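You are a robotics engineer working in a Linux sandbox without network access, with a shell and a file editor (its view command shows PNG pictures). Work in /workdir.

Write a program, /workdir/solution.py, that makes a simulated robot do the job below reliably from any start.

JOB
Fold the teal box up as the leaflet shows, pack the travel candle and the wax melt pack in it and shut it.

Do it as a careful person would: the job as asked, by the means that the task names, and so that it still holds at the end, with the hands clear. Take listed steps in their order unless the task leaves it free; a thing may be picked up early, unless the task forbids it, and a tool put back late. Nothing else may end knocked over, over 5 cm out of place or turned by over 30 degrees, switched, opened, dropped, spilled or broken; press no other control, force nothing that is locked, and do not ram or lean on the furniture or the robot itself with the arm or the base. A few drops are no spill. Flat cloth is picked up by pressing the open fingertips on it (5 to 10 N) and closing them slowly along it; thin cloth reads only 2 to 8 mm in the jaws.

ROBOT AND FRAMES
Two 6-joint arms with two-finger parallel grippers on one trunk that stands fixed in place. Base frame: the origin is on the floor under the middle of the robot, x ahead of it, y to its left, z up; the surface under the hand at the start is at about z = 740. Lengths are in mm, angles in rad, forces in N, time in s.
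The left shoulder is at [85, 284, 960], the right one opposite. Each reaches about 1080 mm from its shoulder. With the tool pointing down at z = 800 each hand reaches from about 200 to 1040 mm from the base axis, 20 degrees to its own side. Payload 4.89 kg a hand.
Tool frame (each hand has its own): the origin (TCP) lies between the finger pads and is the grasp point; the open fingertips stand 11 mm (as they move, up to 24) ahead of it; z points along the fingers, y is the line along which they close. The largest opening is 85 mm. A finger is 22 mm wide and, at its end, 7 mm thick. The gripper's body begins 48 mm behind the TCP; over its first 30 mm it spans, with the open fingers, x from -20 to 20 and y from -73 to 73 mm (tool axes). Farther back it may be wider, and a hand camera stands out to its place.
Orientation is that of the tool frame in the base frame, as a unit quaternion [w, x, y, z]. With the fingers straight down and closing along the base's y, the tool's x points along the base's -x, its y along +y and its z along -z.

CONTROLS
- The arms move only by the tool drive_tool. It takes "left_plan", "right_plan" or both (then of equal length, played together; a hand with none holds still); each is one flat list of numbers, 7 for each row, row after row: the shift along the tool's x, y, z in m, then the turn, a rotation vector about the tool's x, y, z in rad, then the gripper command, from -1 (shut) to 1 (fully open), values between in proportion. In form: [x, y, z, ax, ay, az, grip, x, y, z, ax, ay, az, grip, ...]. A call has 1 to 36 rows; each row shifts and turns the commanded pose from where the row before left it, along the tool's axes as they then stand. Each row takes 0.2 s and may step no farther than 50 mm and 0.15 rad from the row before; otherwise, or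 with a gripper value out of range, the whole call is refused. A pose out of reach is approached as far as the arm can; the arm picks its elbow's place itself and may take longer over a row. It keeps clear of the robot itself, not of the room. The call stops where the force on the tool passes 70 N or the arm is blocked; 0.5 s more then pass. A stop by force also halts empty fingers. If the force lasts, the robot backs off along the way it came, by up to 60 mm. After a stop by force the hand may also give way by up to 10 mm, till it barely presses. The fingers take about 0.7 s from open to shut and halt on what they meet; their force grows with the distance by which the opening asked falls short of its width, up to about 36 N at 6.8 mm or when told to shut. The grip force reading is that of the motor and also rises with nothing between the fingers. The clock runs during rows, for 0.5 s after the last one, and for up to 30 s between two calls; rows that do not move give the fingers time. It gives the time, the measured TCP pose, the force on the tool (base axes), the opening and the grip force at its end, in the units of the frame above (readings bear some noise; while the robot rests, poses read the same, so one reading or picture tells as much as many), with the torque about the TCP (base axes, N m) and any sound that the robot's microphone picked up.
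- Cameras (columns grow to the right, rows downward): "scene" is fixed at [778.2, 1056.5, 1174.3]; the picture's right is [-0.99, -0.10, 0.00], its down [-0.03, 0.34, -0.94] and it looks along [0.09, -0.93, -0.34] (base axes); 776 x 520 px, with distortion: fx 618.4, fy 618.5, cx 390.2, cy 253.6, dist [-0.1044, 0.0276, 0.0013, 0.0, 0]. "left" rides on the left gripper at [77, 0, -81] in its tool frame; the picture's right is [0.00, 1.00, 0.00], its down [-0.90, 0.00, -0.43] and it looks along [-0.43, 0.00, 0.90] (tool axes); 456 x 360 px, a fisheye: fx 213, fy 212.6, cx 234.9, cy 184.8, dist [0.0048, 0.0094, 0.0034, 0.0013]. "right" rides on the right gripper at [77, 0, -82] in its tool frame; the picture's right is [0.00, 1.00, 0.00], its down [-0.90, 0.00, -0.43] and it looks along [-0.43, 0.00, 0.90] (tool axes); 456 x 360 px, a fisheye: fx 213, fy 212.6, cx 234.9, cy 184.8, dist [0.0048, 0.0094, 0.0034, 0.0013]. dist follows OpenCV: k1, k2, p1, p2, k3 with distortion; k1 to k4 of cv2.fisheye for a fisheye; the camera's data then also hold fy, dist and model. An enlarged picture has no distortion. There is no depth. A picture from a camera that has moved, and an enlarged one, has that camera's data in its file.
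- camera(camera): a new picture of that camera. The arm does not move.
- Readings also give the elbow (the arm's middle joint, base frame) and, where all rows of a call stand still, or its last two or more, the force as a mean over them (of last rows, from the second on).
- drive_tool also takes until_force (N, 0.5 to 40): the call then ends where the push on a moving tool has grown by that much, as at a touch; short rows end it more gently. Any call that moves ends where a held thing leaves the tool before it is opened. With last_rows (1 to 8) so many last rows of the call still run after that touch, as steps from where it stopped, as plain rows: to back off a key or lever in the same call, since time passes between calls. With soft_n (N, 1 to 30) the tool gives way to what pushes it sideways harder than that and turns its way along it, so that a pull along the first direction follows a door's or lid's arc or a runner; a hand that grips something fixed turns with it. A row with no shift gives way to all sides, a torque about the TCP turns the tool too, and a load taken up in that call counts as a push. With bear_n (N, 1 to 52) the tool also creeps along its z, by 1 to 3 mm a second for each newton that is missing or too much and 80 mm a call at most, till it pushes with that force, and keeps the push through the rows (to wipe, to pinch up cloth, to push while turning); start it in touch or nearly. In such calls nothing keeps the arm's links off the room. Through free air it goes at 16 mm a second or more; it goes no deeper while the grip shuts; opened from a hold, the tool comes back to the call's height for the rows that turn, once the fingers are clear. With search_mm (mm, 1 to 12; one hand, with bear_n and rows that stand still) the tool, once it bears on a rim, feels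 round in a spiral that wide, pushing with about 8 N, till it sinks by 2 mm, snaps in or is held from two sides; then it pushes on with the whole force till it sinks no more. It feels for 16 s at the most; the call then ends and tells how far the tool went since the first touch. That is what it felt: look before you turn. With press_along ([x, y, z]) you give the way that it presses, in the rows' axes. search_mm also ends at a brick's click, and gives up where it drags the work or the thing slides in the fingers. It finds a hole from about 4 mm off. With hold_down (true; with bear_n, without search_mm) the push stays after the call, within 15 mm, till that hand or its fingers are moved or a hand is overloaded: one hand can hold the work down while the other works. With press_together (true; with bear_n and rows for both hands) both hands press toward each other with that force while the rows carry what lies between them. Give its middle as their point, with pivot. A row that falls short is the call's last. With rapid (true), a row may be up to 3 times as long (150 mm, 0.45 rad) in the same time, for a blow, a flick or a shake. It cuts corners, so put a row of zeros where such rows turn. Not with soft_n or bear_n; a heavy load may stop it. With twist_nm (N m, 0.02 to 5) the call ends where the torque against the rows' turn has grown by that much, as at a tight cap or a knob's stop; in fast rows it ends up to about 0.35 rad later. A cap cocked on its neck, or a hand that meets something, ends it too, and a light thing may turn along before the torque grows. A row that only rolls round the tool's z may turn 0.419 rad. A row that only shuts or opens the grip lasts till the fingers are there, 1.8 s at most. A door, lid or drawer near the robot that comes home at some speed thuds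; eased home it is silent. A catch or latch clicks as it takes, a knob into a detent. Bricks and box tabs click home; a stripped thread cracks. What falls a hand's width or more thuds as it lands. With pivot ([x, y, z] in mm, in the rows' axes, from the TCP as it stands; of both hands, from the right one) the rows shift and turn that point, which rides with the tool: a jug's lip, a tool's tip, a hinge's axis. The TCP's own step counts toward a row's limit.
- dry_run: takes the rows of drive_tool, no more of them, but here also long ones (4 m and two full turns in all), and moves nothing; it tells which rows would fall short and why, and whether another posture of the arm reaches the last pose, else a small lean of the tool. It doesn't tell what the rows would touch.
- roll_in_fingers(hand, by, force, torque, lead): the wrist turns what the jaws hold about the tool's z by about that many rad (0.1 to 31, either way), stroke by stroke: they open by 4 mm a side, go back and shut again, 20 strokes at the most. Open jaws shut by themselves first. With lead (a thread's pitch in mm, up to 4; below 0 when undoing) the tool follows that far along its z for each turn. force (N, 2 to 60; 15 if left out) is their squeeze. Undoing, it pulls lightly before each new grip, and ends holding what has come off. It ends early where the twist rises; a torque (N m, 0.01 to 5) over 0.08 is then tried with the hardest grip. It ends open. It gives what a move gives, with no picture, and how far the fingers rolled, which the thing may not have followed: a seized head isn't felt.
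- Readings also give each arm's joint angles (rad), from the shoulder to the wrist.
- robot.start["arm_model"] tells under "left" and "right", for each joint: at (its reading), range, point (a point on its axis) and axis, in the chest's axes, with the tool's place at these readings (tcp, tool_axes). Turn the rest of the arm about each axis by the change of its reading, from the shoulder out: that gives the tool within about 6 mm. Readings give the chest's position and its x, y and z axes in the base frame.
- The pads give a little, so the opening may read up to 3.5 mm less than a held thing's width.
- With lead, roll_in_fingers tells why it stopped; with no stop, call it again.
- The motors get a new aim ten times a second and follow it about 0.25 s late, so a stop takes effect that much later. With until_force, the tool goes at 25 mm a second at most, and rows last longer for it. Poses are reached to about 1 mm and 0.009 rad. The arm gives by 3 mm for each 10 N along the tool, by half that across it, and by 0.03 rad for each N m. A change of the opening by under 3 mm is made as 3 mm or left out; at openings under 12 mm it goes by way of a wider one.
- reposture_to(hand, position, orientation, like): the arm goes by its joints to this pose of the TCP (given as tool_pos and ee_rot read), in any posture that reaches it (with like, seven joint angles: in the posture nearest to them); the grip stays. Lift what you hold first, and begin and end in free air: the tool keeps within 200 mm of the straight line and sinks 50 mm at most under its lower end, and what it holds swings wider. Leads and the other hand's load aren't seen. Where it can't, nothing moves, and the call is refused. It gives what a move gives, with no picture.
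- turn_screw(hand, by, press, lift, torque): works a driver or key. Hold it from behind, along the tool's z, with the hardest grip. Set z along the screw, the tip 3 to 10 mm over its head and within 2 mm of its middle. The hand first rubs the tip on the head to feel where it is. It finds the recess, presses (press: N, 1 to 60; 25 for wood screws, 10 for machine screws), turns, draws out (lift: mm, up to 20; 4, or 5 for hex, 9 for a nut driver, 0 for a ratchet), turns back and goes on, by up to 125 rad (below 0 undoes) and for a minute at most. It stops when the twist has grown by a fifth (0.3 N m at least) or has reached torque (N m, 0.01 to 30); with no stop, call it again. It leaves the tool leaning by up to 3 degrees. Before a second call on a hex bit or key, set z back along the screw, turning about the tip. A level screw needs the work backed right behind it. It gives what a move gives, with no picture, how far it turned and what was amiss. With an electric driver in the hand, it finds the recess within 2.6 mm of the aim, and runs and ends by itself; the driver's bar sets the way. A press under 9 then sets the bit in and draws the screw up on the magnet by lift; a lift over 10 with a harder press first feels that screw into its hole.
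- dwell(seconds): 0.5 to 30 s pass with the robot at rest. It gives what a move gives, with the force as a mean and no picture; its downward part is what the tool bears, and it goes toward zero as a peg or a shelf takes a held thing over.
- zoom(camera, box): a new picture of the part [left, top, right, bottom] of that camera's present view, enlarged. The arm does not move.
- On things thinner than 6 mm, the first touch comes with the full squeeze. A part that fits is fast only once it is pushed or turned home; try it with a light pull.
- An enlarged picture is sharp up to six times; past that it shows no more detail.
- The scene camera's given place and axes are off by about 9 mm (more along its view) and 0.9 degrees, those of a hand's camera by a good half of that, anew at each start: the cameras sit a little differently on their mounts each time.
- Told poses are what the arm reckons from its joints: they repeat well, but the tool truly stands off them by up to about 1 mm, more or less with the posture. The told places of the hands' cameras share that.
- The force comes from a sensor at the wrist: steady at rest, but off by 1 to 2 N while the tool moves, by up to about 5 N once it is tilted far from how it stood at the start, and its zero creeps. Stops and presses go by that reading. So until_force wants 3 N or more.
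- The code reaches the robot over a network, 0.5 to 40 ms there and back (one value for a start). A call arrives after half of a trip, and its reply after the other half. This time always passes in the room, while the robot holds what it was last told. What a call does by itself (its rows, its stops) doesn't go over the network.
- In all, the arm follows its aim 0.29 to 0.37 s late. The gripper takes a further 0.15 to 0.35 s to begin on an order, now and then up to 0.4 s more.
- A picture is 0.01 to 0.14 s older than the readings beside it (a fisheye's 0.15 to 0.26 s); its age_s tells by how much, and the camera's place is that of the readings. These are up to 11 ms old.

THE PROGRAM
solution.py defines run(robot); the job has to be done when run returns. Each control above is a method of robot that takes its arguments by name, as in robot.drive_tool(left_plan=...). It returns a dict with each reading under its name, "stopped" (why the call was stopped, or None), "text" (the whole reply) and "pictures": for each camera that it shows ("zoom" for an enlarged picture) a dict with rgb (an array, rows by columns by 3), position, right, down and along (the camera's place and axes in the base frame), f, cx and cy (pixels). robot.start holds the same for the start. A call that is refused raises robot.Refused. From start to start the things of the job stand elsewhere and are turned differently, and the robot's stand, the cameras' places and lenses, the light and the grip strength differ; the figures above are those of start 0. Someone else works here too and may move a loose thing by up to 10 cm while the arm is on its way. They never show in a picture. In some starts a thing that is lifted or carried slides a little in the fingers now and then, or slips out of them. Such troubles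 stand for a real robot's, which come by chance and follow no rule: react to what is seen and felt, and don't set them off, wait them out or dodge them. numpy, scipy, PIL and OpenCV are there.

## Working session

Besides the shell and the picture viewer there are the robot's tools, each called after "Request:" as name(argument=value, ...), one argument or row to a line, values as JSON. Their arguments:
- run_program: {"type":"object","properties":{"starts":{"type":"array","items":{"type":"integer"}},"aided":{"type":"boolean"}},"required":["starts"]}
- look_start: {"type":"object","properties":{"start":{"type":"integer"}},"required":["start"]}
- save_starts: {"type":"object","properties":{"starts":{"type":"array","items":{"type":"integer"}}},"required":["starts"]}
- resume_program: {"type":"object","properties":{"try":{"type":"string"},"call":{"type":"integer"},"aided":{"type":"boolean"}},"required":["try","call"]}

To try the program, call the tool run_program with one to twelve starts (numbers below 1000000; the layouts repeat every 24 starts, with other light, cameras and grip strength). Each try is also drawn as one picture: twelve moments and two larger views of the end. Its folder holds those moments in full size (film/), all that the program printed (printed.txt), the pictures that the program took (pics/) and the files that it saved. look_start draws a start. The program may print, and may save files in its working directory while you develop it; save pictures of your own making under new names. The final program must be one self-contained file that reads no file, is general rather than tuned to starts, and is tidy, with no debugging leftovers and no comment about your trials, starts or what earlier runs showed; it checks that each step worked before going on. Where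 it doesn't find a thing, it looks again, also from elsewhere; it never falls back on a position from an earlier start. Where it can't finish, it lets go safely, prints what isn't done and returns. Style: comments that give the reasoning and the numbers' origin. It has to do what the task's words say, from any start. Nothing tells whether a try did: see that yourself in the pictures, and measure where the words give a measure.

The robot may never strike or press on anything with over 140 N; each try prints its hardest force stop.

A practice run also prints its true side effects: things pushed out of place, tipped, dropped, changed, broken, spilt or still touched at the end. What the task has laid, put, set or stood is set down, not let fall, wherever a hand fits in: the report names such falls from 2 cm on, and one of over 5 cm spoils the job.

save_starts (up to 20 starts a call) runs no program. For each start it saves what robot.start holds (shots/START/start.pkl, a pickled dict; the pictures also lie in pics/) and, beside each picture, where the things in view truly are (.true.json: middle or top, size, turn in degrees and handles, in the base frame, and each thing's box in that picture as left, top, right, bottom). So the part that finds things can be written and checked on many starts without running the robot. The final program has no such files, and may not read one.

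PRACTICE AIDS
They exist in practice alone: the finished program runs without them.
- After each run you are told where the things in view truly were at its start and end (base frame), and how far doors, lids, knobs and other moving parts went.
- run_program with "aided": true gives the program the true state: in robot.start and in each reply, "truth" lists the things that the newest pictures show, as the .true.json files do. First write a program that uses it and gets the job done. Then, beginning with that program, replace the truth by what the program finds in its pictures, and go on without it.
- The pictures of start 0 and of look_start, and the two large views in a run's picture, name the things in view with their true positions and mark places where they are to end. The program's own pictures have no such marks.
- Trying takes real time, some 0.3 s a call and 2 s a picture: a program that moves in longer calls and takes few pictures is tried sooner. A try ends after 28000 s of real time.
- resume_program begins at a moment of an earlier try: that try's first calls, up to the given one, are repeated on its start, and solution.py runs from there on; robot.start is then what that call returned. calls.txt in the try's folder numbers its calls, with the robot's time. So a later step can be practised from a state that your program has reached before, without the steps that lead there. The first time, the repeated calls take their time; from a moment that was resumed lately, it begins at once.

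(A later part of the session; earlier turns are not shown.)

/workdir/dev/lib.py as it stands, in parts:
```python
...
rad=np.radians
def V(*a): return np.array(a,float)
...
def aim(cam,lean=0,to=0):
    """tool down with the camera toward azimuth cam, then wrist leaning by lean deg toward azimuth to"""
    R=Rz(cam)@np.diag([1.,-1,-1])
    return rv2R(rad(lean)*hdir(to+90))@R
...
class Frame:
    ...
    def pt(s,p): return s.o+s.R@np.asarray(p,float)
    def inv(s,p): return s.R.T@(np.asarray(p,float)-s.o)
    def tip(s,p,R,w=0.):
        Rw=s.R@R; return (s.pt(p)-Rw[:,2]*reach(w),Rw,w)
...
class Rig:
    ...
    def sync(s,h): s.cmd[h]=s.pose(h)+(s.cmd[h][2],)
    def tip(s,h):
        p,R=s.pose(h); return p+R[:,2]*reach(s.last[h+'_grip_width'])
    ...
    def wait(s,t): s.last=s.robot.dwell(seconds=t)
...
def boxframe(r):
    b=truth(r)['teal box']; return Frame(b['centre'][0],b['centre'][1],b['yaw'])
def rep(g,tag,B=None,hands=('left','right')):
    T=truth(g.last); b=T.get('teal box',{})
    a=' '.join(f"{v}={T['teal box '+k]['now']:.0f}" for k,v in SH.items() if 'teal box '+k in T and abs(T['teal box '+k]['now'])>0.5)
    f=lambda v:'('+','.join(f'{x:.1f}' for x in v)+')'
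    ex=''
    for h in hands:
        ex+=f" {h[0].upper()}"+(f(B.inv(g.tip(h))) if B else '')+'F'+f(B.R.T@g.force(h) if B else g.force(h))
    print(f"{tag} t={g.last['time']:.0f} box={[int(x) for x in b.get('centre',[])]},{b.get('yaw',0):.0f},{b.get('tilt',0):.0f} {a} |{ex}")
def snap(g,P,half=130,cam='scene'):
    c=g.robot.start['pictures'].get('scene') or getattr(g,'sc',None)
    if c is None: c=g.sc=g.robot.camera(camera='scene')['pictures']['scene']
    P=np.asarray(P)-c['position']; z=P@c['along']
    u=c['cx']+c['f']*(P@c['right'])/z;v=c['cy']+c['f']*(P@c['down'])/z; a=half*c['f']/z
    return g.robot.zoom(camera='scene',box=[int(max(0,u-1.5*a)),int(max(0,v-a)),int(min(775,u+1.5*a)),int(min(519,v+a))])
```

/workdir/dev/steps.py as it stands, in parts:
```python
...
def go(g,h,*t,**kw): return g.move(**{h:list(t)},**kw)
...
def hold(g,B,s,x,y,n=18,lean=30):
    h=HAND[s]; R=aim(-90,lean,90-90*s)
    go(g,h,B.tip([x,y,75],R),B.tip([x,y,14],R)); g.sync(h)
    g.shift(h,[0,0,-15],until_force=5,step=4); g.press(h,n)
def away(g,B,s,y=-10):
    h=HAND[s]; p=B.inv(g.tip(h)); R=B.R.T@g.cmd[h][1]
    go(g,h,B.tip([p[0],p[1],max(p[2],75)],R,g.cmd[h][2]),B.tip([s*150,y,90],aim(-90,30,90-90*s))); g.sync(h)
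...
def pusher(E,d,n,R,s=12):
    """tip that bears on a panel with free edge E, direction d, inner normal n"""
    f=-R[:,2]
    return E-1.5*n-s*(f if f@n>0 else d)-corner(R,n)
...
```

```bash
cd /workdir; ls; cat dev/lib.py; cat dev/mk.sh dev/last.sh
```

```text
__pycache__
dev
pics
runs
shots
solution.py
start0
import numpy as np, cv2, json, pickle, os
from scipy.spatial.transform import Rotation as Rot
rad=np.radians
def V(*a): return np.array(a,float)
def unit(v): v=np.asarray(v,float); return v/np.linalg.norm(v)
def q2R(q): return Rot.from_quat([q[1],q[2],q[3],q[0]]).as_matrix()
def R2q(R):
    q=Rot.from_matrix(R).as_quat(); return [float(q[3]),float(q[0]),float(q[1]),float(q[2])]
def rv2R(v): return Rot.from_rotvec(v).as_matrix()
def R2rv(R): return Rot.from_matrix(R).as_rotvec()
def Rx(d): return rv2R([rad(d),0,0])
def Ry(d): return rv2R([0,rad(d),0])
def Rz(d): return rv2R([0,0,rad(d)])
def hdir(d): return V(np.cos(rad(d)),np.sin(rad(d)),0)
def aim(cam,lean=0,to=0):
    """tool down with the camera toward azimuth cam, then wrist leaning by lean deg toward azimuth to"""
    R=Rz(cam)@np.diag([1.,-1,-1])
    return rv2R(rad(lean)*hdir(to+90))@R
def reach(w): return 11+np.sqrt(57.5**2-(w/2-5.7)**2)-44.1
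class Frame:
    def __init__(s,x,y,yaw,z=740.): s.o=V(x,y,z); s.yaw=yaw; s.R=Rz(yaw)
    def pt(s,p): return s.o+s.R@np.asarray(p,float)
    def inv(s,p): return s.R.T@(np.asarray(p,float)-s.o)
    def tip(s,p,R,w=0.):
        Rw=s.R@R; return (s.pt(p)-Rw[:,2]*reach(w),Rw,w)
class Counted:
    def __init__(s,r,g): s.r=r; s.g=g; s.start=r.start
    def __getattr__(s,k):
        def f(**kw):
            s.g.n+=1; return getattr(s.r,k)(**kw)
        return f
class Rig:
    def __init__(s,robot):
        s.robot=Counted(robot,s); s.last=robot.start; s.cmd={}; s.n=0
        for h in('left','right'):
            w=s.last[h+'_grip_width']
            s.cmd[h]=s.pose(h)+(0. if w<5 else min(85.,w),)
    def pose(s,h): return (V(*s.last[h+'_tool_pos']),q2R(s.last[h+'_ee_rot']))
    def force(s,h): return V(*s.last.get(h+'_mean force',s.last[h+'_ft_force']))
    def sync(s,h): s.cmd[h]=s.pose(h)+(s.cmd[h][2],)
    def tip(s,h):
        p,R=s.pose(h); return p+R[:,2]*reach(s.last[h+'_grip_width'])
    def move(s,left=None,right=None,step=30.,turn=0.13,hold=0,**kw):
        paths={h:([p] if isinstance(p,tuple) else list(p)) for h,p in(('left',left),('right',right)) if p is not None}
        m=max(len(p) for p in paths.values())
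        seq={h:[] for h in paths}; cur={h:s.cmd[h] for h in paths}
        for i in range(m):
            goal={h:p[min(i,len(p)-1)] for h,p in paths.items()}
            rv={h:R2rv(cur[h][1].T@goal[h][1]) for h in paths}
            n=max(1,*[int(np.ceil(max(np.linalg.norm(goal[h][0]-cur[h][0])/step,np.linalg.norm(rv[h])/turn)-1e-6)) for h in paths])
            for h in paths:
                for k in range(1,n+1):
                    seq[h].append((cur[h][0]+(goal[h][0]-cur[h][0])*k/n,cur[h][1]@rv2R(rv[h]*k/n),goal[h][2]))
            cur=goal
        for h in seq: seq[h]+=[seq[h][-1]]*hold
        N=len(next(iter(seq.values())))
        for a in range(0,N,36):
            args={}
            for h in seq:
                rows=[];p,R,_=s.cmd[h]
                for p1,R1,w in seq[h][a:a+36]:
                    rows+=list(R.T@(p1-p)/1000)+list(R2rv(R.T@R1))+[float(np.clip(w/42.5-1,-1,1))]; p,R=p1,R1
                args[h+'_plan']=[float(x) for x in rows]; s.cmd[h]=(p,R,w)
            s.last=s.robot.drive_tool(**args,**kw)
            short=[k+': '+str(v) for k,v in s.last.items() if 'reach' in k or 'short' in str(k)]
            if short: print('SHORT',short)
            if s.last['stopped'] or short:
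                if s.last['stopped'] and 'as was asked' not in s.last['stopped']: print('STOP',s.last['stopped'][:200])
                for h in seq: s.sync(h)
                if not ('until_force' in kw and 'as was asked' in (s.last['stopped'] or '')): raise RuntimeError('move failed')
                return False
        return True
    def shift(s,h,d,w=None,**kw):
        p,R,w0=s.cmd[h]; return s.move(**{h:(p+np.asarray(d,float),R,w0 if w is None else w)},**kw)
    def press(s,h,n,rows=5):
        p,R,w=s.cmd[h]
        s.last=s.robot.drive_tool(**{h+'_plan':[0,0,0,0,0,0,w/42.5-1]*rows},bear_n=n,hold_down=True,press_along=[float(x) for x in R.T@V(0,0,-1)])
        s.sync(h)
    def wait(s,t): s.last=s.robot.dwell(seconds=t)
SH={'left side':'LS','right side':'RS','left front ear':'LF','right front ear':'RF','left back ear':'LB','right back ear':'RB','front wall':'FW','wall top':'WT','inner wall':'IW','back wall':'BW','lid':'LID','left lid wing':'LW','right lid wing':'RW','lid flap':'FL'}
def truth(r):
    T={t['name']:t for t in r.get('truth',[])}
    return T
def boxframe(r):
    b=truth(r)['teal box']; return Frame(b['centre'][0],b['centre'][1],b['yaw'])
def rep(g,tag,B=None,hands=('left','right')):
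    T=truth(g.last); b=T.get('teal box',{})
    a=' '.join(f"{v}={T['teal box '+k]['now']:.0f}" for k,v in SH.items() if 'teal box '+k in T and abs(T['teal box '+k]['now'])>0.5)
    f=lambda v:'('+','.join(f'{x:.1f}' for x in v)+')'
    ex=''
    for h in hands:
        ex+=f" {h[0].upper()}"+(f(B.inv(g.tip(h))) if B else '')+'F'+f(B.R.T@g.force(h) if B else g.force(h))
    print(f"{tag} t={g.last['time']:.0f} box={[int(x) for x in b.get('centre',[])]},{b.get('yaw',0):.0f},{b.get('tilt',0):.0f} {a} |{ex}")
def snap(g,P,half=130,cam='scene'):
    c=g.robot.start['pictures'].get('scene') or getattr(g,'sc',None)
    if c is None: c=g.sc=g.robot.camera(camera='scene')['pictures']['scene']
    P=np.asarray(P)-c['position']; z=P@c['along']
    u=c['cx']+c['f']*(P@c['right'])/z;v=c['cy']+c['f']*(P@c['down'])/z; a=half*c['f']/z
    return g.robot.zoom(camera='scene',box=[int(max(0,u-1.5*a)),int(max(0,v-a)),int(min(775,u+1.5*a)),int(min(519,v+a))])
#!/bin/bash
cd /workdir; cat dev/lib.py "$@" > solution.py; python3 -m py_compile solution.py
#!/bin/bash
# print last run's output and build a sheet of its pictures
cd /workdir; d=$(ls -dt runs/* | head -1); echo $d; cat $d/printed.txt | tail -${2:-80}
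python3 - "$d" "${1:-3}" <<'PY'
import sys,glob,cv2,numpy as np
d=sys.argv[1];nc=int(sys.argv[2])
f=[x for x in sorted(glob.glob(d+'/pics/*.png')) if not x.split('/')[-1].startswith('000')][-12:]
if f:
    W=1500//nc;H=W*2//3;ims=[]
    for x in f:
        im=cv2.imread(x);s=min(W/im.shape[1],H/im.shape[0]);im=cv2.resize(im,None,fx=s,fy=s,interpolation=cv2.INTER_AREA)
        o=np.zeros((H,W,3),np.uint8);o[:im.shape[0],:im.shape[1]]=im[:H,:W];o=(255*(o/255.)**0.75).astype(np.uint8);cv2.putText(o,x.split('/')[-1][:-4],(4,14),0,0.5,(0,0,255));ims.append(o)
    while len(ims)%nc: ims.append(np.zeros((H,W,3),np.uint8))
    cv2.imwrite('pics/sheet.png',np.vstack([np.hstack(ims[i:i+nc]) for i in range(0,len(ims),nc)]))
PY
```

```bash
cd /workdir; cat dev/steps.py; cat dev/e5.py; cat dev/kin.py; cat dev/vis.py; ls runs | tail -20; ls pics
```

```text
HAND={1:'right',-1:'left'}
def ang(g,n): return truth(g.last).get('teal box '+n,{}).get('now',float('nan'))
def go(g,h,*t,**kw): return g.move(**{h:list(t)},**kw)
def mark(g,tag): print('## call',g.n,tag)
def lift(g,h,dz=70):
    g.shift(h,[0,0,dz]); g.sync(h)
def cage(g,B,G):
    R={-1:aim(180),1:aim(0)}
    T=lambda F,x,z:{HAND[s]:F.tip([s*x,165.5,z],R[s],85) for s in(1,-1)}
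    g.move(**T(B,128,100)); g.move(**T(B,128,10)); g.sync('left'); g.sync('right')
    g.move(**T(B,128,0.8),step=5); g.move(**T(B,111.5,0.8),step=6); rep(g,'caged',B)
    c0,c1=B.pt([0,50,0]),G.pt([0,50,0]); P={'left':[],'right':[]}
    for t in np.linspace(0,1,12)[1:]:
        yaw=B.yaw+t*(G.yaw-B.yaw); o=c0+t*(c1-c0)-Rz(yaw)@V(0,50,0)
        for h,v in T(Frame(o[0],o[1],yaw),111.5,0.8).items(): P[h].append(v)
    g.move(**P,step=10,turn=0.06); rep(g,'moved',G)
    g.move(**T(G,128,0.8),step=8); g.move(**T(G,128,90)); g.sync('left'); g.sync('right')
def hold(g,B,s,x,y,n=18,lean=30):
    h=HAND[s]; R=aim(-90,lean,90-90*s)
    go(g,h,B.tip([x,y,75],R),B.tip([x,y,14],R)); g.sync(h)
    g.shift(h,[0,0,-15],until_force=5,step=4); g.press(h,n)
def away(g,B,s,y=-10):
    h=HAND[s]; p=B.inv(g.tip(h)); R=B.R.T@g.cmd[h][1]
    go(g,h,B.tip([p[0],p[1],max(p[2],75)],R,g.cmd[h][2]),B.tip([s*150,y,90],aim(-90,30,90-90*s))); g.sync(h)
def corner(R,n):
    """the corner of the shut fingertips that leads along n"""
    return R[:,0]*11*np.clip(n@R[:,0]*8,-1,1)+R[:,1]*6*np.clip(n@R[:,1]*8,-1,1)
def pusher(E,d,n,R,s=12):
    """tip that bears on a panel with free edge E, direction d, inner normal n"""
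    f=-R[:,2]
    return E-1.5*n-s*(f if f@n>0 else d)-corner(R,n)
def side(g,B,s,to=110):
    h=HAND[s]; R=aim(-90,40,90-90*s); P=[]
    for a in np.linspace(0,to,16):
        d=V(s*np.cos(rad(a)),0,np.sin(rad(a))); n=V(-s*np.sin(rad(a)),0,np.cos(rad(a)))
        P.append(pusher(V(s*81.5,-50,1.5)+41.5*d,d,n,R))
    go(g,h,B.tip(P[0]+V(s*20,0,80),R),B.tip(P[0]+V(s*20,0,0),R)); g.sync(h)
    for k in (slice(0,4),slice(4,10),slice(10,16)):
        go(g,h,*[B.tip(p,R) for p in P[k]],step=8); rep(g,'side',B,[h])
    go(g,h,B.tip(P[-1]+V(s*25,0,5),R),step=10); rep(g,'side free',B,[h])
def ear(g,B,s,e,to=112):
    h=HAND[s]; R=aim(-90,15,90-90*s); P=[]
    for a in np.linspace(-15,to,14):
        d=V(-s*np.sin(rad(a)),e*np.cos(rad(a)),0); n=V(-s*np.cos(rad(a)),-e*np.sin(rad(a)),0)
        P.append(V(s*81.5,e*61,14)+30*d-1.5*n-n*(11*abs(n[1])+6.5*abs(n[0])))
    go(g,h,B.tip(P[0]+V(s*8,0,65),R),B.tip(P[0]+V(s*8,0,0),R)); g.sync(h)
    go(g,h,*[B.tip(p,R) for p in P],step=8); rep(g,'ear',B,[h])
    go(g,h,B.tip(P[-1]+V(0,e*20,0),R),step=10); rep(g,'ear free',B,[h])
def chain(y0,sg,lens,angs):
    """far end, direction and inner normal of a row of panels hinged along x"""
    p=V(0,y0,1.5); a=0
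    for l,b in zip(lens,angs):
        a+=rad(b); d=V(0,sg*np.cos(a),np.sin(a)); p=p+l*d
    return p,d,V(0,-sg*np.sin(a),np.cos(a))
def look(g,cam):
    g.robot.camera(camera=cam)
def drag(g,h,p,d):
    W=Frame(0,0,0); R=aim(180)
    go(g,h,W.tip([p[0],p[1],70],R),W.tip([p[0],p[1],12],R)); g.sync(h)
    g.shift(h,[0,0,-15],until_force=5,step=4); g.shift(h,[0,0,-4]); g.shift(h,d,step=12); lift(g,h,90)
def run(robot):
    g=Rig(robot); B=boxframe(robot.start)
    drag(g,'right',B.pt([0,50,0]),[-160,90,0]); g.shift('right',[0,-150,0]); B=boxframe(g.last); rep(g,'dragged')
    cage(g,B,Frame(533+25,-20,-90)); B=boxframe(g.last); mark(g,'placed')
    away(g,B,1); hold(g,B,-1,5,-5); side(g,B,1); snap(g,B.pt([0,0,30])); away(g,B,1); away(g,B,-1)
    B=boxframe(g.last)
    hold(g,B,1,-5,-5); side(g,B,-1); snap(g,B.pt([0,0,30])); away(g,B,-1); away(g,B,1); mark(g,'sides')
    B=boxframe(g.last)
    hold(g,B,1,20,5); ear(g,B,-1,-1); snap(g,B.pt([0,0,30]));away(g,B,-1); away(g,B,1)
    hold(g,B,-1,-35,15); ear(g,B,1,-1); snap(g,B.pt([0,0,30])); away(g,B,1); mark(g,'ears')
    look(g,'left');look(g,'right')
import sys; sys.path.insert(0,'/workdir/dev')
from lib import *
class Arm:
    def __init__(s,m,chest=V(0,0,960)):
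        k=[0,1,3,4,5,6]
        s.at=np.array(m['at'])[k]; s.rng=np.array(m['range'])[k]; s.pt=np.array(m['point'])[k]+chest
        s.ax=np.array([unit(m['axis'][i]) for i in k]); s.tcp=V(*m['tcp'])+chest
        s.R0=Rot.from_matrix(np.array(m['tool_axes']).T).as_matrix()
    def fk(s,q):
        R=np.eye(3);t=np.zeros(3);P=[];A=[]
        for i in range(6):
            P.append(R@s.pt[i]+t);A.append(R@s.ax[i])
            Ri=rv2R(s.ax[i]*(q[i]-s.at[i])); t=R@(s.pt[i]-Ri@s.pt[i])+t; R=R@Ri
        return R@s.tcp+t,R@s.R0,np.array(P),np.array(A)
    def ik(s,p,R,q=None,it=60):
        q=(s.at if q is None else q).copy()
        for _ in range(it):
            p0,R0,P,A=s.fk(q); e=np.r_[(p-p0)/300,R2rv(R@R0.T)]
            if np.abs(e).max()<5e-4: return q,True
            J=np.vstack([np.cross(A,p0-P).T/300,A.T])
            d=J.T@np.linalg.solve(J@J.T+1e-4*np.eye(6),e); d*=min(1,0.3/np.abs(d).max())
            q=np.clip(q+d,s.rng[:,0],s.rng[:,1])
        return q,False
    def balls(s,q,w=0):
        p,R,P,A=s.fk(q); out=[]
        def cap(a,b,r):
            n=max(2,int(np.linalg.norm(b-a)/(r*.5))+1)
            for t in np.linspace(0,1,n): out.append(np.r_[a+(b-a)*t,r])
        cap(P[2],P[3],45); cap(P[3]+unit(P[3]-P[4])*15,P[4]-unit(P[3]-P[4])*-0,45)
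        wc=p-R[:,2]*242; cap(P[4]+unit(P[4]-wc)*20,wc,45); cap(wc-R[:,2]*15,p-R[:,2]*105,43)
        T=lambda *v:p+R@V(*v); tip=reach(w)
        for sg in(1,-1):
            cap(T(0,sg*(w/2+3),tip-8),T(0,sg*(w/2+3),tip-37),9)
            cap(T(0,sg*(w/2+17),tip-50),T(0,sg*48,-72),16)
        cap(T(0,0,-75),T(0,0,-100),32); cap(T(84,0,-94),T(40,0,-120),20); cap(T(-52,0,-95),T(-52,0,-125),22)
        return np.array(out)
def gap(a,b): return (np.linalg.norm(a[:,None,:3]-b[None,:,:3],axis=2)-a[:,None,3]-b[None,:,3]).min()
_d=pickle.load(open('/workdir/shots/0/start.pkl','rb'))
ARM={h:Arm(_d['arm_model'][h]) for h in('left','right')}
def check(L,Rr,q=None):
    o={};b={}
    for h,t in(('left',L),('right',Rr)):
        qq,ok=ARM[h].ik(t[0],t[1],None if q is None else q[h]); o[h]=qq; b[h]=ARM[h].balls(qq,t[2]); o[h+'ok']=ok
    o['gap']=gap(b['left'],b['right']); o['low']=min((b[h][:,2]-b[h][:,3]).min() for h in b)-740
    return o
import numpy as np, cv2, json
def project(c,P):
    P=np.asarray(P,float)-np.array(c['position'])
    x=P@np.array(c['right']);y=P@np.array(c['down']);z=P@np.array(c['along'])
    a=x/z;b=y/z;f=c['f'];fy=c.get('fy',f);m=c.get('model');d=c.get('dist')
    if m=='fisheye':
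        r=np.hypot(x,y);t=np.arctan2(r,z);td=t*(1+d[0]*t**2+d[1]*t**4+d[2]*t**6+d[3]*t**8)
        a=x/np.maximum(r,1e-9)*td;b=y/np.maximum(r,1e-9)*td
    elif d is not None:
        r2=a*a+b*b;k=1+d[0]*r2+d[1]*r2**2+d[4]*r2**3
        a,b=a*k+2*d[2]*a*b+d[3]*(r2+2*a*a),b*k+d[2]*(r2+2*b*b)+2*d[3]*a*b
    return np.stack([f*a+c['cx'],fy*b+c['cy']],-1)
def rect(fn,c0,yaw,xr,yr,s,z=743):
    c=json.load(open(fn[:-4]+'.json'));im=cv2.imread(fn)
    X,Y=np.meshgrid(np.arange(xr[0],xr[1],1/s),np.arange(yr[1],yr[0],-1/s))
    ca,sa=np.cos(yaw),np.sin(yaw)
    P=np.stack([c0[0]+ca*X-sa*Y,c0[1]+sa*X+ca*Y,np.full_like(X,z)],-1)
    uv=project(c,P).astype(np.float32)
    return cv2.remap(im,uv[...,0],uv[...,1],cv2.INTER_CUBIC)
003_start12
004_start12
005_start9
006_start4
007_start4
008_start4
009_start4
010_start4
011_start4
012_start4
013_start15
014_start15
015_start15
a.png
all_scene.png
blank.png
leaf.png
sheet.png
```

View /workdir/pics/leaf.png

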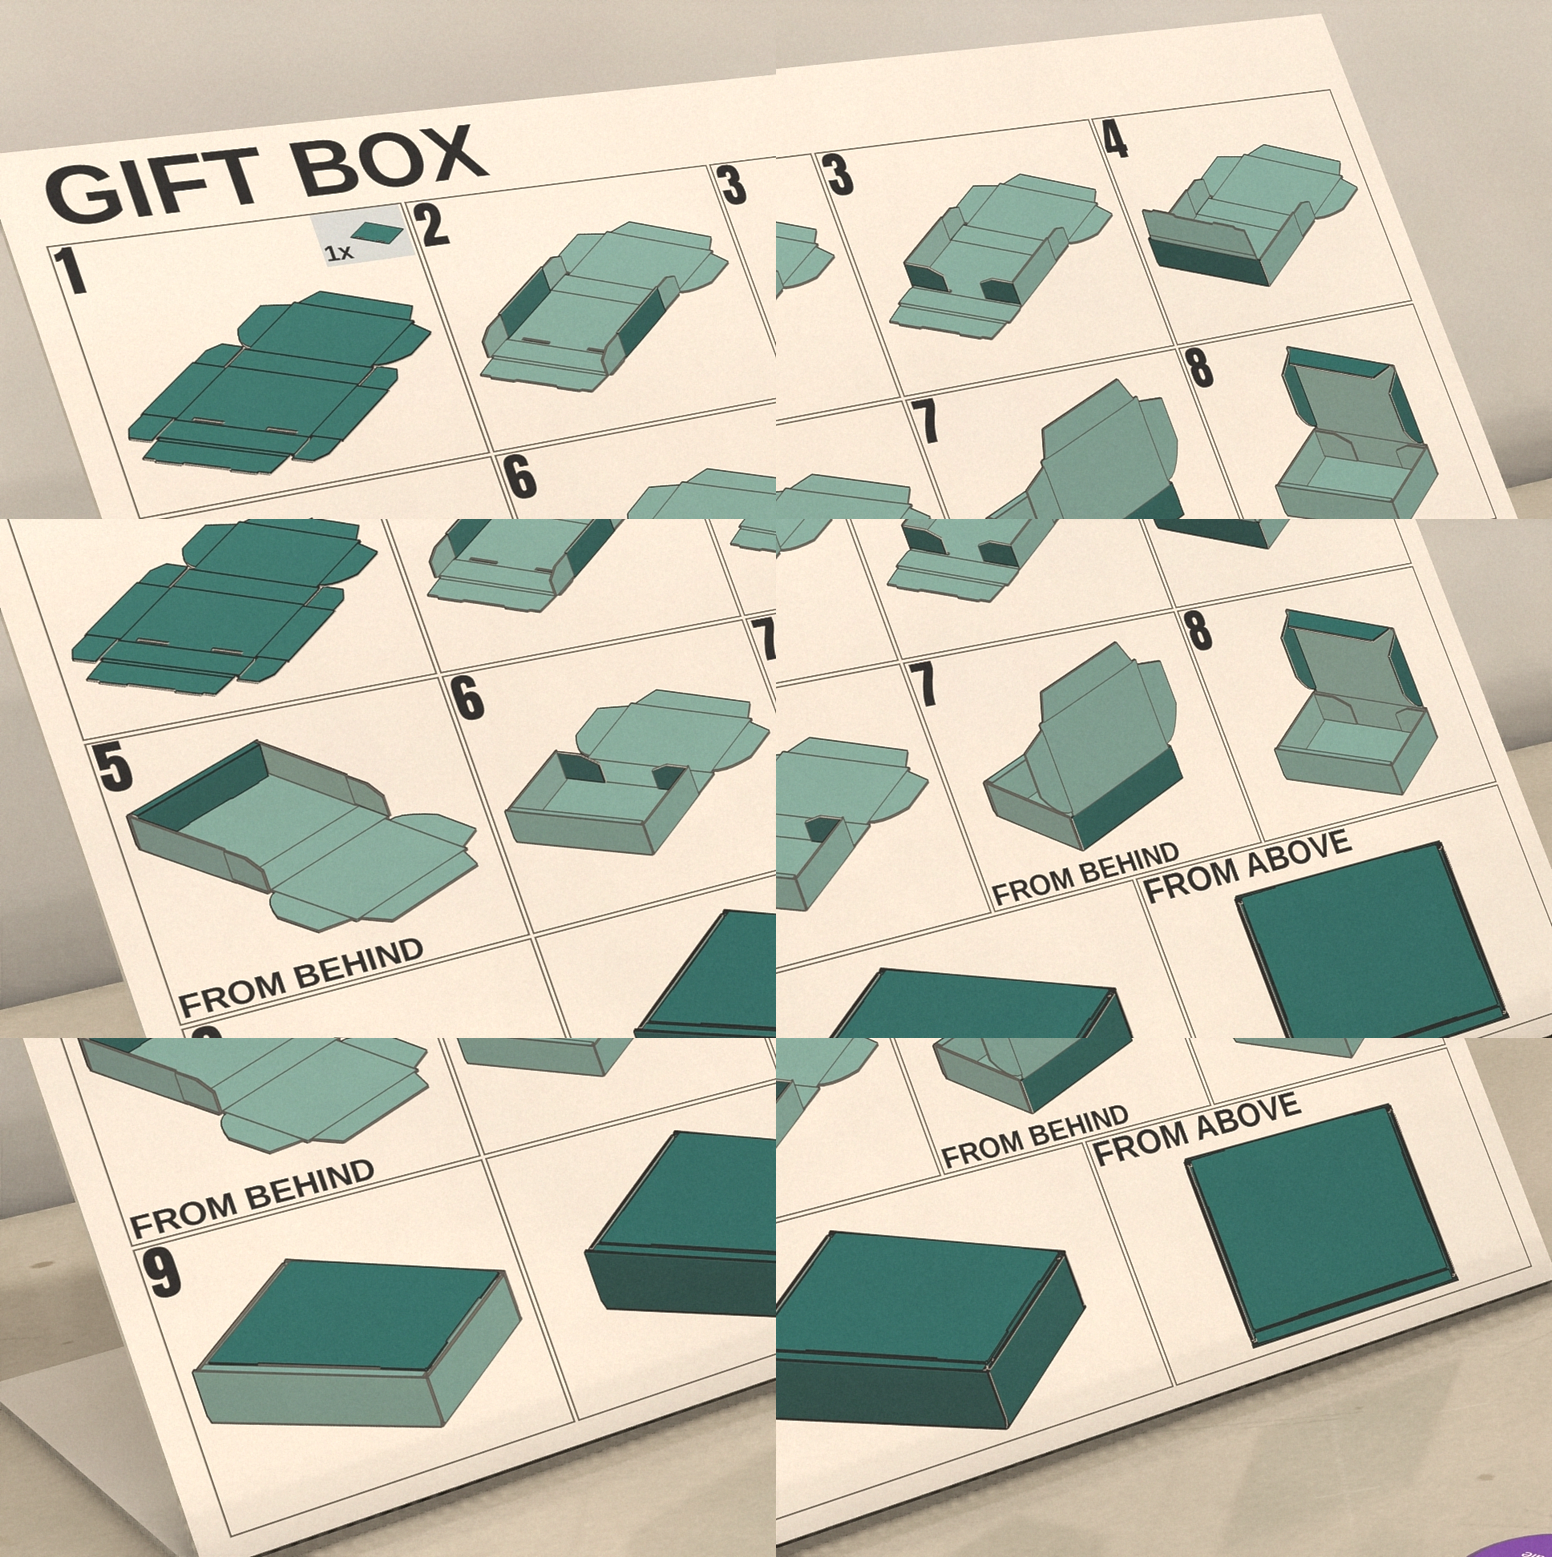

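View /workdir/pics/blank.png

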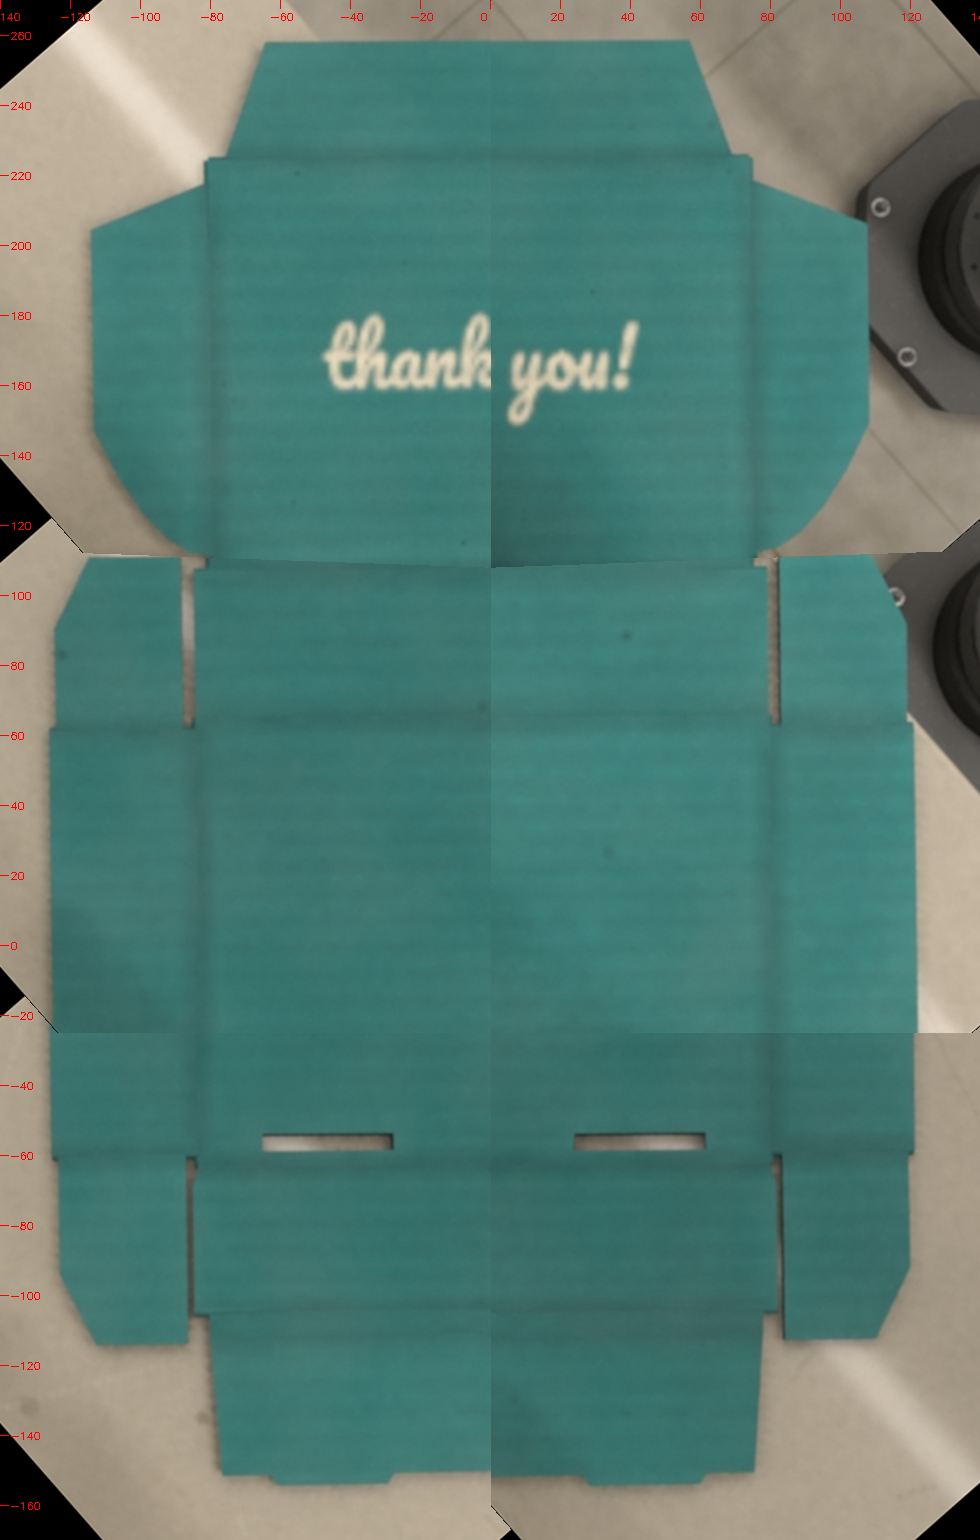

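```bash
cd /workdir; cat runs/015_start15/printed.txt | tail -30; cat runs/015_start15/calls.txt | cut -c1-150 | tail -50; ls runs/015_start15 runs/015_start15/*/; cat shots/15/pics/000_scene.true.json | head -c 5000
```

```text
dragged t=12 box=[602, -55, 742],-106,0  | LF(-0.2,0.1,0.0) RF(0.1,0.0,0.2)
caged t=20 box=[602, -54, 742],-105,0  | L(-111.4,164.8,1.7)F(-0.7,-0.0,0.2) R(111.4,165.5,0.2)F(0.2,-0.1,0.4)
moved t=23 box=[561, -16, 742],-94,0  | L(-111.7,165.2,2.2)F(0.7,1.1,1.4) R(111.1,165.7,1.4)F(0.3,-0.4,3.2)
## call 13 placed
side t=40 box=[562, -4, 741],-94,0 RS=23 | R(120.6,-50.3,2.3)F(9.1,-0.9,3.8)
side t=42 box=[562, -4, 741],-94,0 RS=65 | R(100.8,-49.7,23.8)F(2.1,2.1,4.7)
side t=44 box=[562, -4, 741],-94,0 RS=98 | R(78.9,-49.5,26.6)F(3.1,0.5,7.2)
side free t=45 box=[562, -4, 741],-94,0 RS=62 | R(102.0,-49.9,30.2)F(-1.1,0.0,3.8)
STOP stopped in row 5 (left hand): the force on the tool passed its limit at 70 N (the readings are from after the stop); the commanded pose is now the measured one
Traceback (most recent call last):
  File "solution.py", line 166, in run
    hold(g,B,1,-5,-5); side(g,B,-1); snap(g,B.pt([0,0,30])); away(g,B,-1); away(g,B,1); mark(g,'sides')
                       ~~~~^^^^^^^^
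  File "solution.py", line 136, in side
    go(g,h,B.tip(P[0]+V(s*20,0,80),R),B.tip(P[0]+V(s*20,0,0),R)); g.sync(h)
    ~~^^^^^^^^^^^^^^^^^^^^^^^^^^^^^^^^^^^^^^^^^^^^^^^^^^^^^^^^^^
  File "solution.py", line 102, in go
    def go(g,h,*t,**kw): return g.move(**{h:list(t)},**kw)
                                ~~~~~~^^^^^^^^^^^^^^^^^^^^
  File "solution.py", line 70, in move
    if not ('until_force' in kw and 'as was asked' in (s.last['stopped'] or '')): raise RuntimeError('move failed')
                                                                                  ^^^^^^^^^^^^^^^^^^^^^^^^^^^^^^^^^
RuntimeError: move failed
1 3.1 s drive_tool
2 4.7 s drive_tool
3 5.6 s drive_tool
4 9.5 s drive_tool
5 10.8 s drive_tool
6 12.5 s drive_tool
7 16.4 s drive_tool
8 17.7 s drive_tool
9 18.8 s drive_tool
10 20.1 s drive_tool
11 23.1 s drive_tool
12 24.4 s drive_tool
13 25.7 s drive_tool
14 29.2 s drive_tool
15 33.1 s drive_tool
16 34.7 s drive_tool
17 36.4 s drive_tool
18 38.1 s drive_tool
19 40.0 s drive_tool
20 41.9 s drive_tool
21 43.8 s drive_tool
22 45.1 s drive_tool
23 45.1 s zoom
24 46.8 s drive_tool
25 49.3 s drive_tool
26 51.8 s drive_tool
27 53.3 s drive_tool
28 55.0 s drive_tool
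29 56.8 s drive_tool
runs/015_start15:
calls.txt
film
film.png
pics
printed.txt
solution.py

runs/015_start15/film/:
00_0s.png
01_6s.png
02_11s.png
03_16s.png
04_23s.png
05_29s.png
06_29s.png
07_35s.png
08_40s.png
09_45s.png
10_52s.png
11_57s.png

runs/015_start15/pics/:
000_left.json
000_left.png
000_right.json
000_right.png
000_scene.json
000_scene.png
031_zoom.json
031_zoom.png
{"time_s": 0.0, "things": [{"name": "teal box", "centre": [735.0, -130.0, 741.0], "size": [163.0, 128.0, 3.0], "yaw": -105.0, "tilt": 0, "foot_top_z": [740.0, 743.0], "box": [409, 293, 523, 342]}, {"name": "travel candle", "centre": [817.0, 123.0, 754.0], "size": [53.0, 53.0, 28.0], "yaw": 78.0, "tilt": 0, "foot_top_z": [740.0, 768.0], "box": [350, 353, 392, 390]}, {"name": "teal box inside", "top": [737.0, -131.0, 743.0], "size": [136.0, 91.0], "yaw": -105.0}, {"name": "wax melt pack", "centre": [739.0, -315.0, 751.0], "size": [42.0, 80.0, 22.0], "yaw": -130.0, "tilt": 0, "foot_top_z": [740.0, 762.0], "box": [462, 262, 507, 288]}, {"name": "teal box right side", "centre": [709.0, -229.0, 741.0], "moves": "turns", "axis": [-0.97, 0.26, 0.0], "pivot": [714.0, -209.0, 741.0], "now": 0.0, "shut_open": [90.0, 0.0], "box": [457, 287, 529, 307]}, {"name": "teal box right front ear", "centre": [625.0, -207.0, 741.0], "handles": [[608.0, -198.0, 741.0]], "moves": "turns", "axis": [0.26, 0.97, 0.0], "pivot": [650.0, -214.0, 741.0], "now": -0.0, "shut_open": [90.0, 0.0], "box": [523, 299, 558, 313]}, {"name": "teal box right back ear", "centre": [790.0, -250.0, 741.0], "handles": [[808.0, -251.0, 741.0]], "moves": "turns", "axis": [-0.26, -0.97, 0.0], "pivot": [767.0, -245.0, 741.0], "now": 0.0, "shut_open": [90.0, 0.0], "box": [435, 283, 467, 293]}, {"name": "teal box front wall", "centre": [653.0, -109.0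, 741.0], "moves": "turns", "axis": [0.26, 0.97, 0.0], "pivot": [673.0, -114.0, 741.0], "now": -0.0, "shut_open": [90.0, 0.0], "box": [485, 307, 548, 349]}, {"name": "teal box wall top", "centre": [630.0, -103.0, 741.0], "moves": "turns", "axis": [0.26, 0.97, 0.0], "pivot": [634.0, -104.0, 741.0], "now": -0.0, "shut_open": [90.0, 0.0], "box": [511, 312, 550, 350]}, {"name": "teal box right lid wing", "centre": [873.0, -262.0, 741.0], "handles": [[879.0, -274.0, 741.0]], "moves": "turns", "axis": [-0.97, 0.26, 0.0], "pivot": [874.0, -247.0, 741.0], "now": 0.0, "shut_open": [90.0, 0.0], "box": [382, 274, 432, 288]}, {"name": "teal box inner wall", "centre": [607.0, -97.0, 741.0], "handles": [[596.0, -94.0, 741.0]], "moves": "turns", "axis": [0.26, 0.97, 0.0], "pivot": [627.0, -102.0, 741.0], "now": 0.0, "shut_open": [90.0, 0.0], "box": [515, 313, 573, 356]}, {"name": "teal box back wall", "centre": [817.0, -152.0, 741.0], "moves": "turns", "axis": [-0.26, -0.97, 0.0], "pivot": [797.0, -147.0, 741.0], "now": -0.0, "shut_open": [90.0, 0.0], "box": [387, 288, 455, 324]}, {"name": "teal box lid", "centre": [894.0, -173.0, 741.0], "moves": "turns", "axis": [-0.26, -0.97, 0.0], "pivot": [837.0, -157.0, 741.0], "now": -0.0, "shut_open": [90.0, 0.0], "box": [330, 278, 434, 318]}, {"name": "teal box left front ear", "centre": [678.0, -10.0, 741.0], "handles": [[657.0, -13.0, 741.0]], "moves": "turns", "axis": [0.26, 0.97, 0.0], "pivot": [703.0, -16.0, 741.0], "now": -0.0, "shut_open": [90.0, 0.0], "box": [471, 342, 516, 358]}, {"name": "teal box left side", "centre": [761.0, -32.0, 741.0], "moves": "turns", "axis": [0.97, -0.26, 0.0], "pivot": [756.0, -52.0, 741.0], "now": 0.0, "shut_open": [90.0, 0.0], "box": [397, 324, 483, 353]}, {"name": "teal box left back ear", "centre": [842.0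, -54.0, 741.0], "handles": [[857.0, -66.0, 741.0]], "moves": "turns", "axis": [-0.26, -0.97, 0.0], "pivot": [820.0, -47.0, 741.0], "now": 0.0, "shut_open": [90.0, 0.0], "box": [375, 318, 410, 333]}]}
```

```bash
cd /workdir; cat > dev/e6.py <<'E'
def arc(B,s,a0,a1,R,y=-45):
    P=[]
    for a in np.linspace(a0,a1,max(2,int(abs(a1-a0)/8)+1)):
        d=V(s*np.cos(rad(a)),0,np.sin(rad(a))); n=V(-s*np.sin(rad(a)),0,np.cos(rad(a)))
        P.append(B.tip(pusher(V(s*81.5,y,1.5)+41.5*d,d,n,R,8),R))
    return P
def run(robot):
    g=Rig(robot); B=boxframe(robot.start); s=1; h='right'
    away(g,B,1); hold(g,B,-1,-5,-5,n=25); R=aim(-90,40,0)
    p0=B.inv(arc(B,1,-5,0,R,-50)[0][0]+(B.R@R)[:,2]*24.1)
    go(g,h,B.tip(p0+V(20,0,80),R),B.tip(p0+V(20,0,0),R)); g.sync(h)
    go(g,h,*arc(B,1,-5,30,R,-50),step=8); rep(g,'30',B,[h]); B=boxframe(g.last)
    cur=30
    def to(a,t=0):
        nonlocal cur
        go(g,h,*arc(B,1,cur,a,R,-50),step=8); cur=a
        if t: g.wait(t)
        rep(g,f'{a} wait{t}',B,[h])
    to(60);to(5);to(60);to(60,10);to(5);to(5,5);to(90);to(20);to(90);to(20);to(90);to(20);to(120);to(35);to(150);to(50);to(175);to(175,5);to(60);to(60,10)
    snap(g,B.pt([0,0,30]))
E
dev/mk.sh dev/steps.py dev/e6.py
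```

```text
(no output)
```

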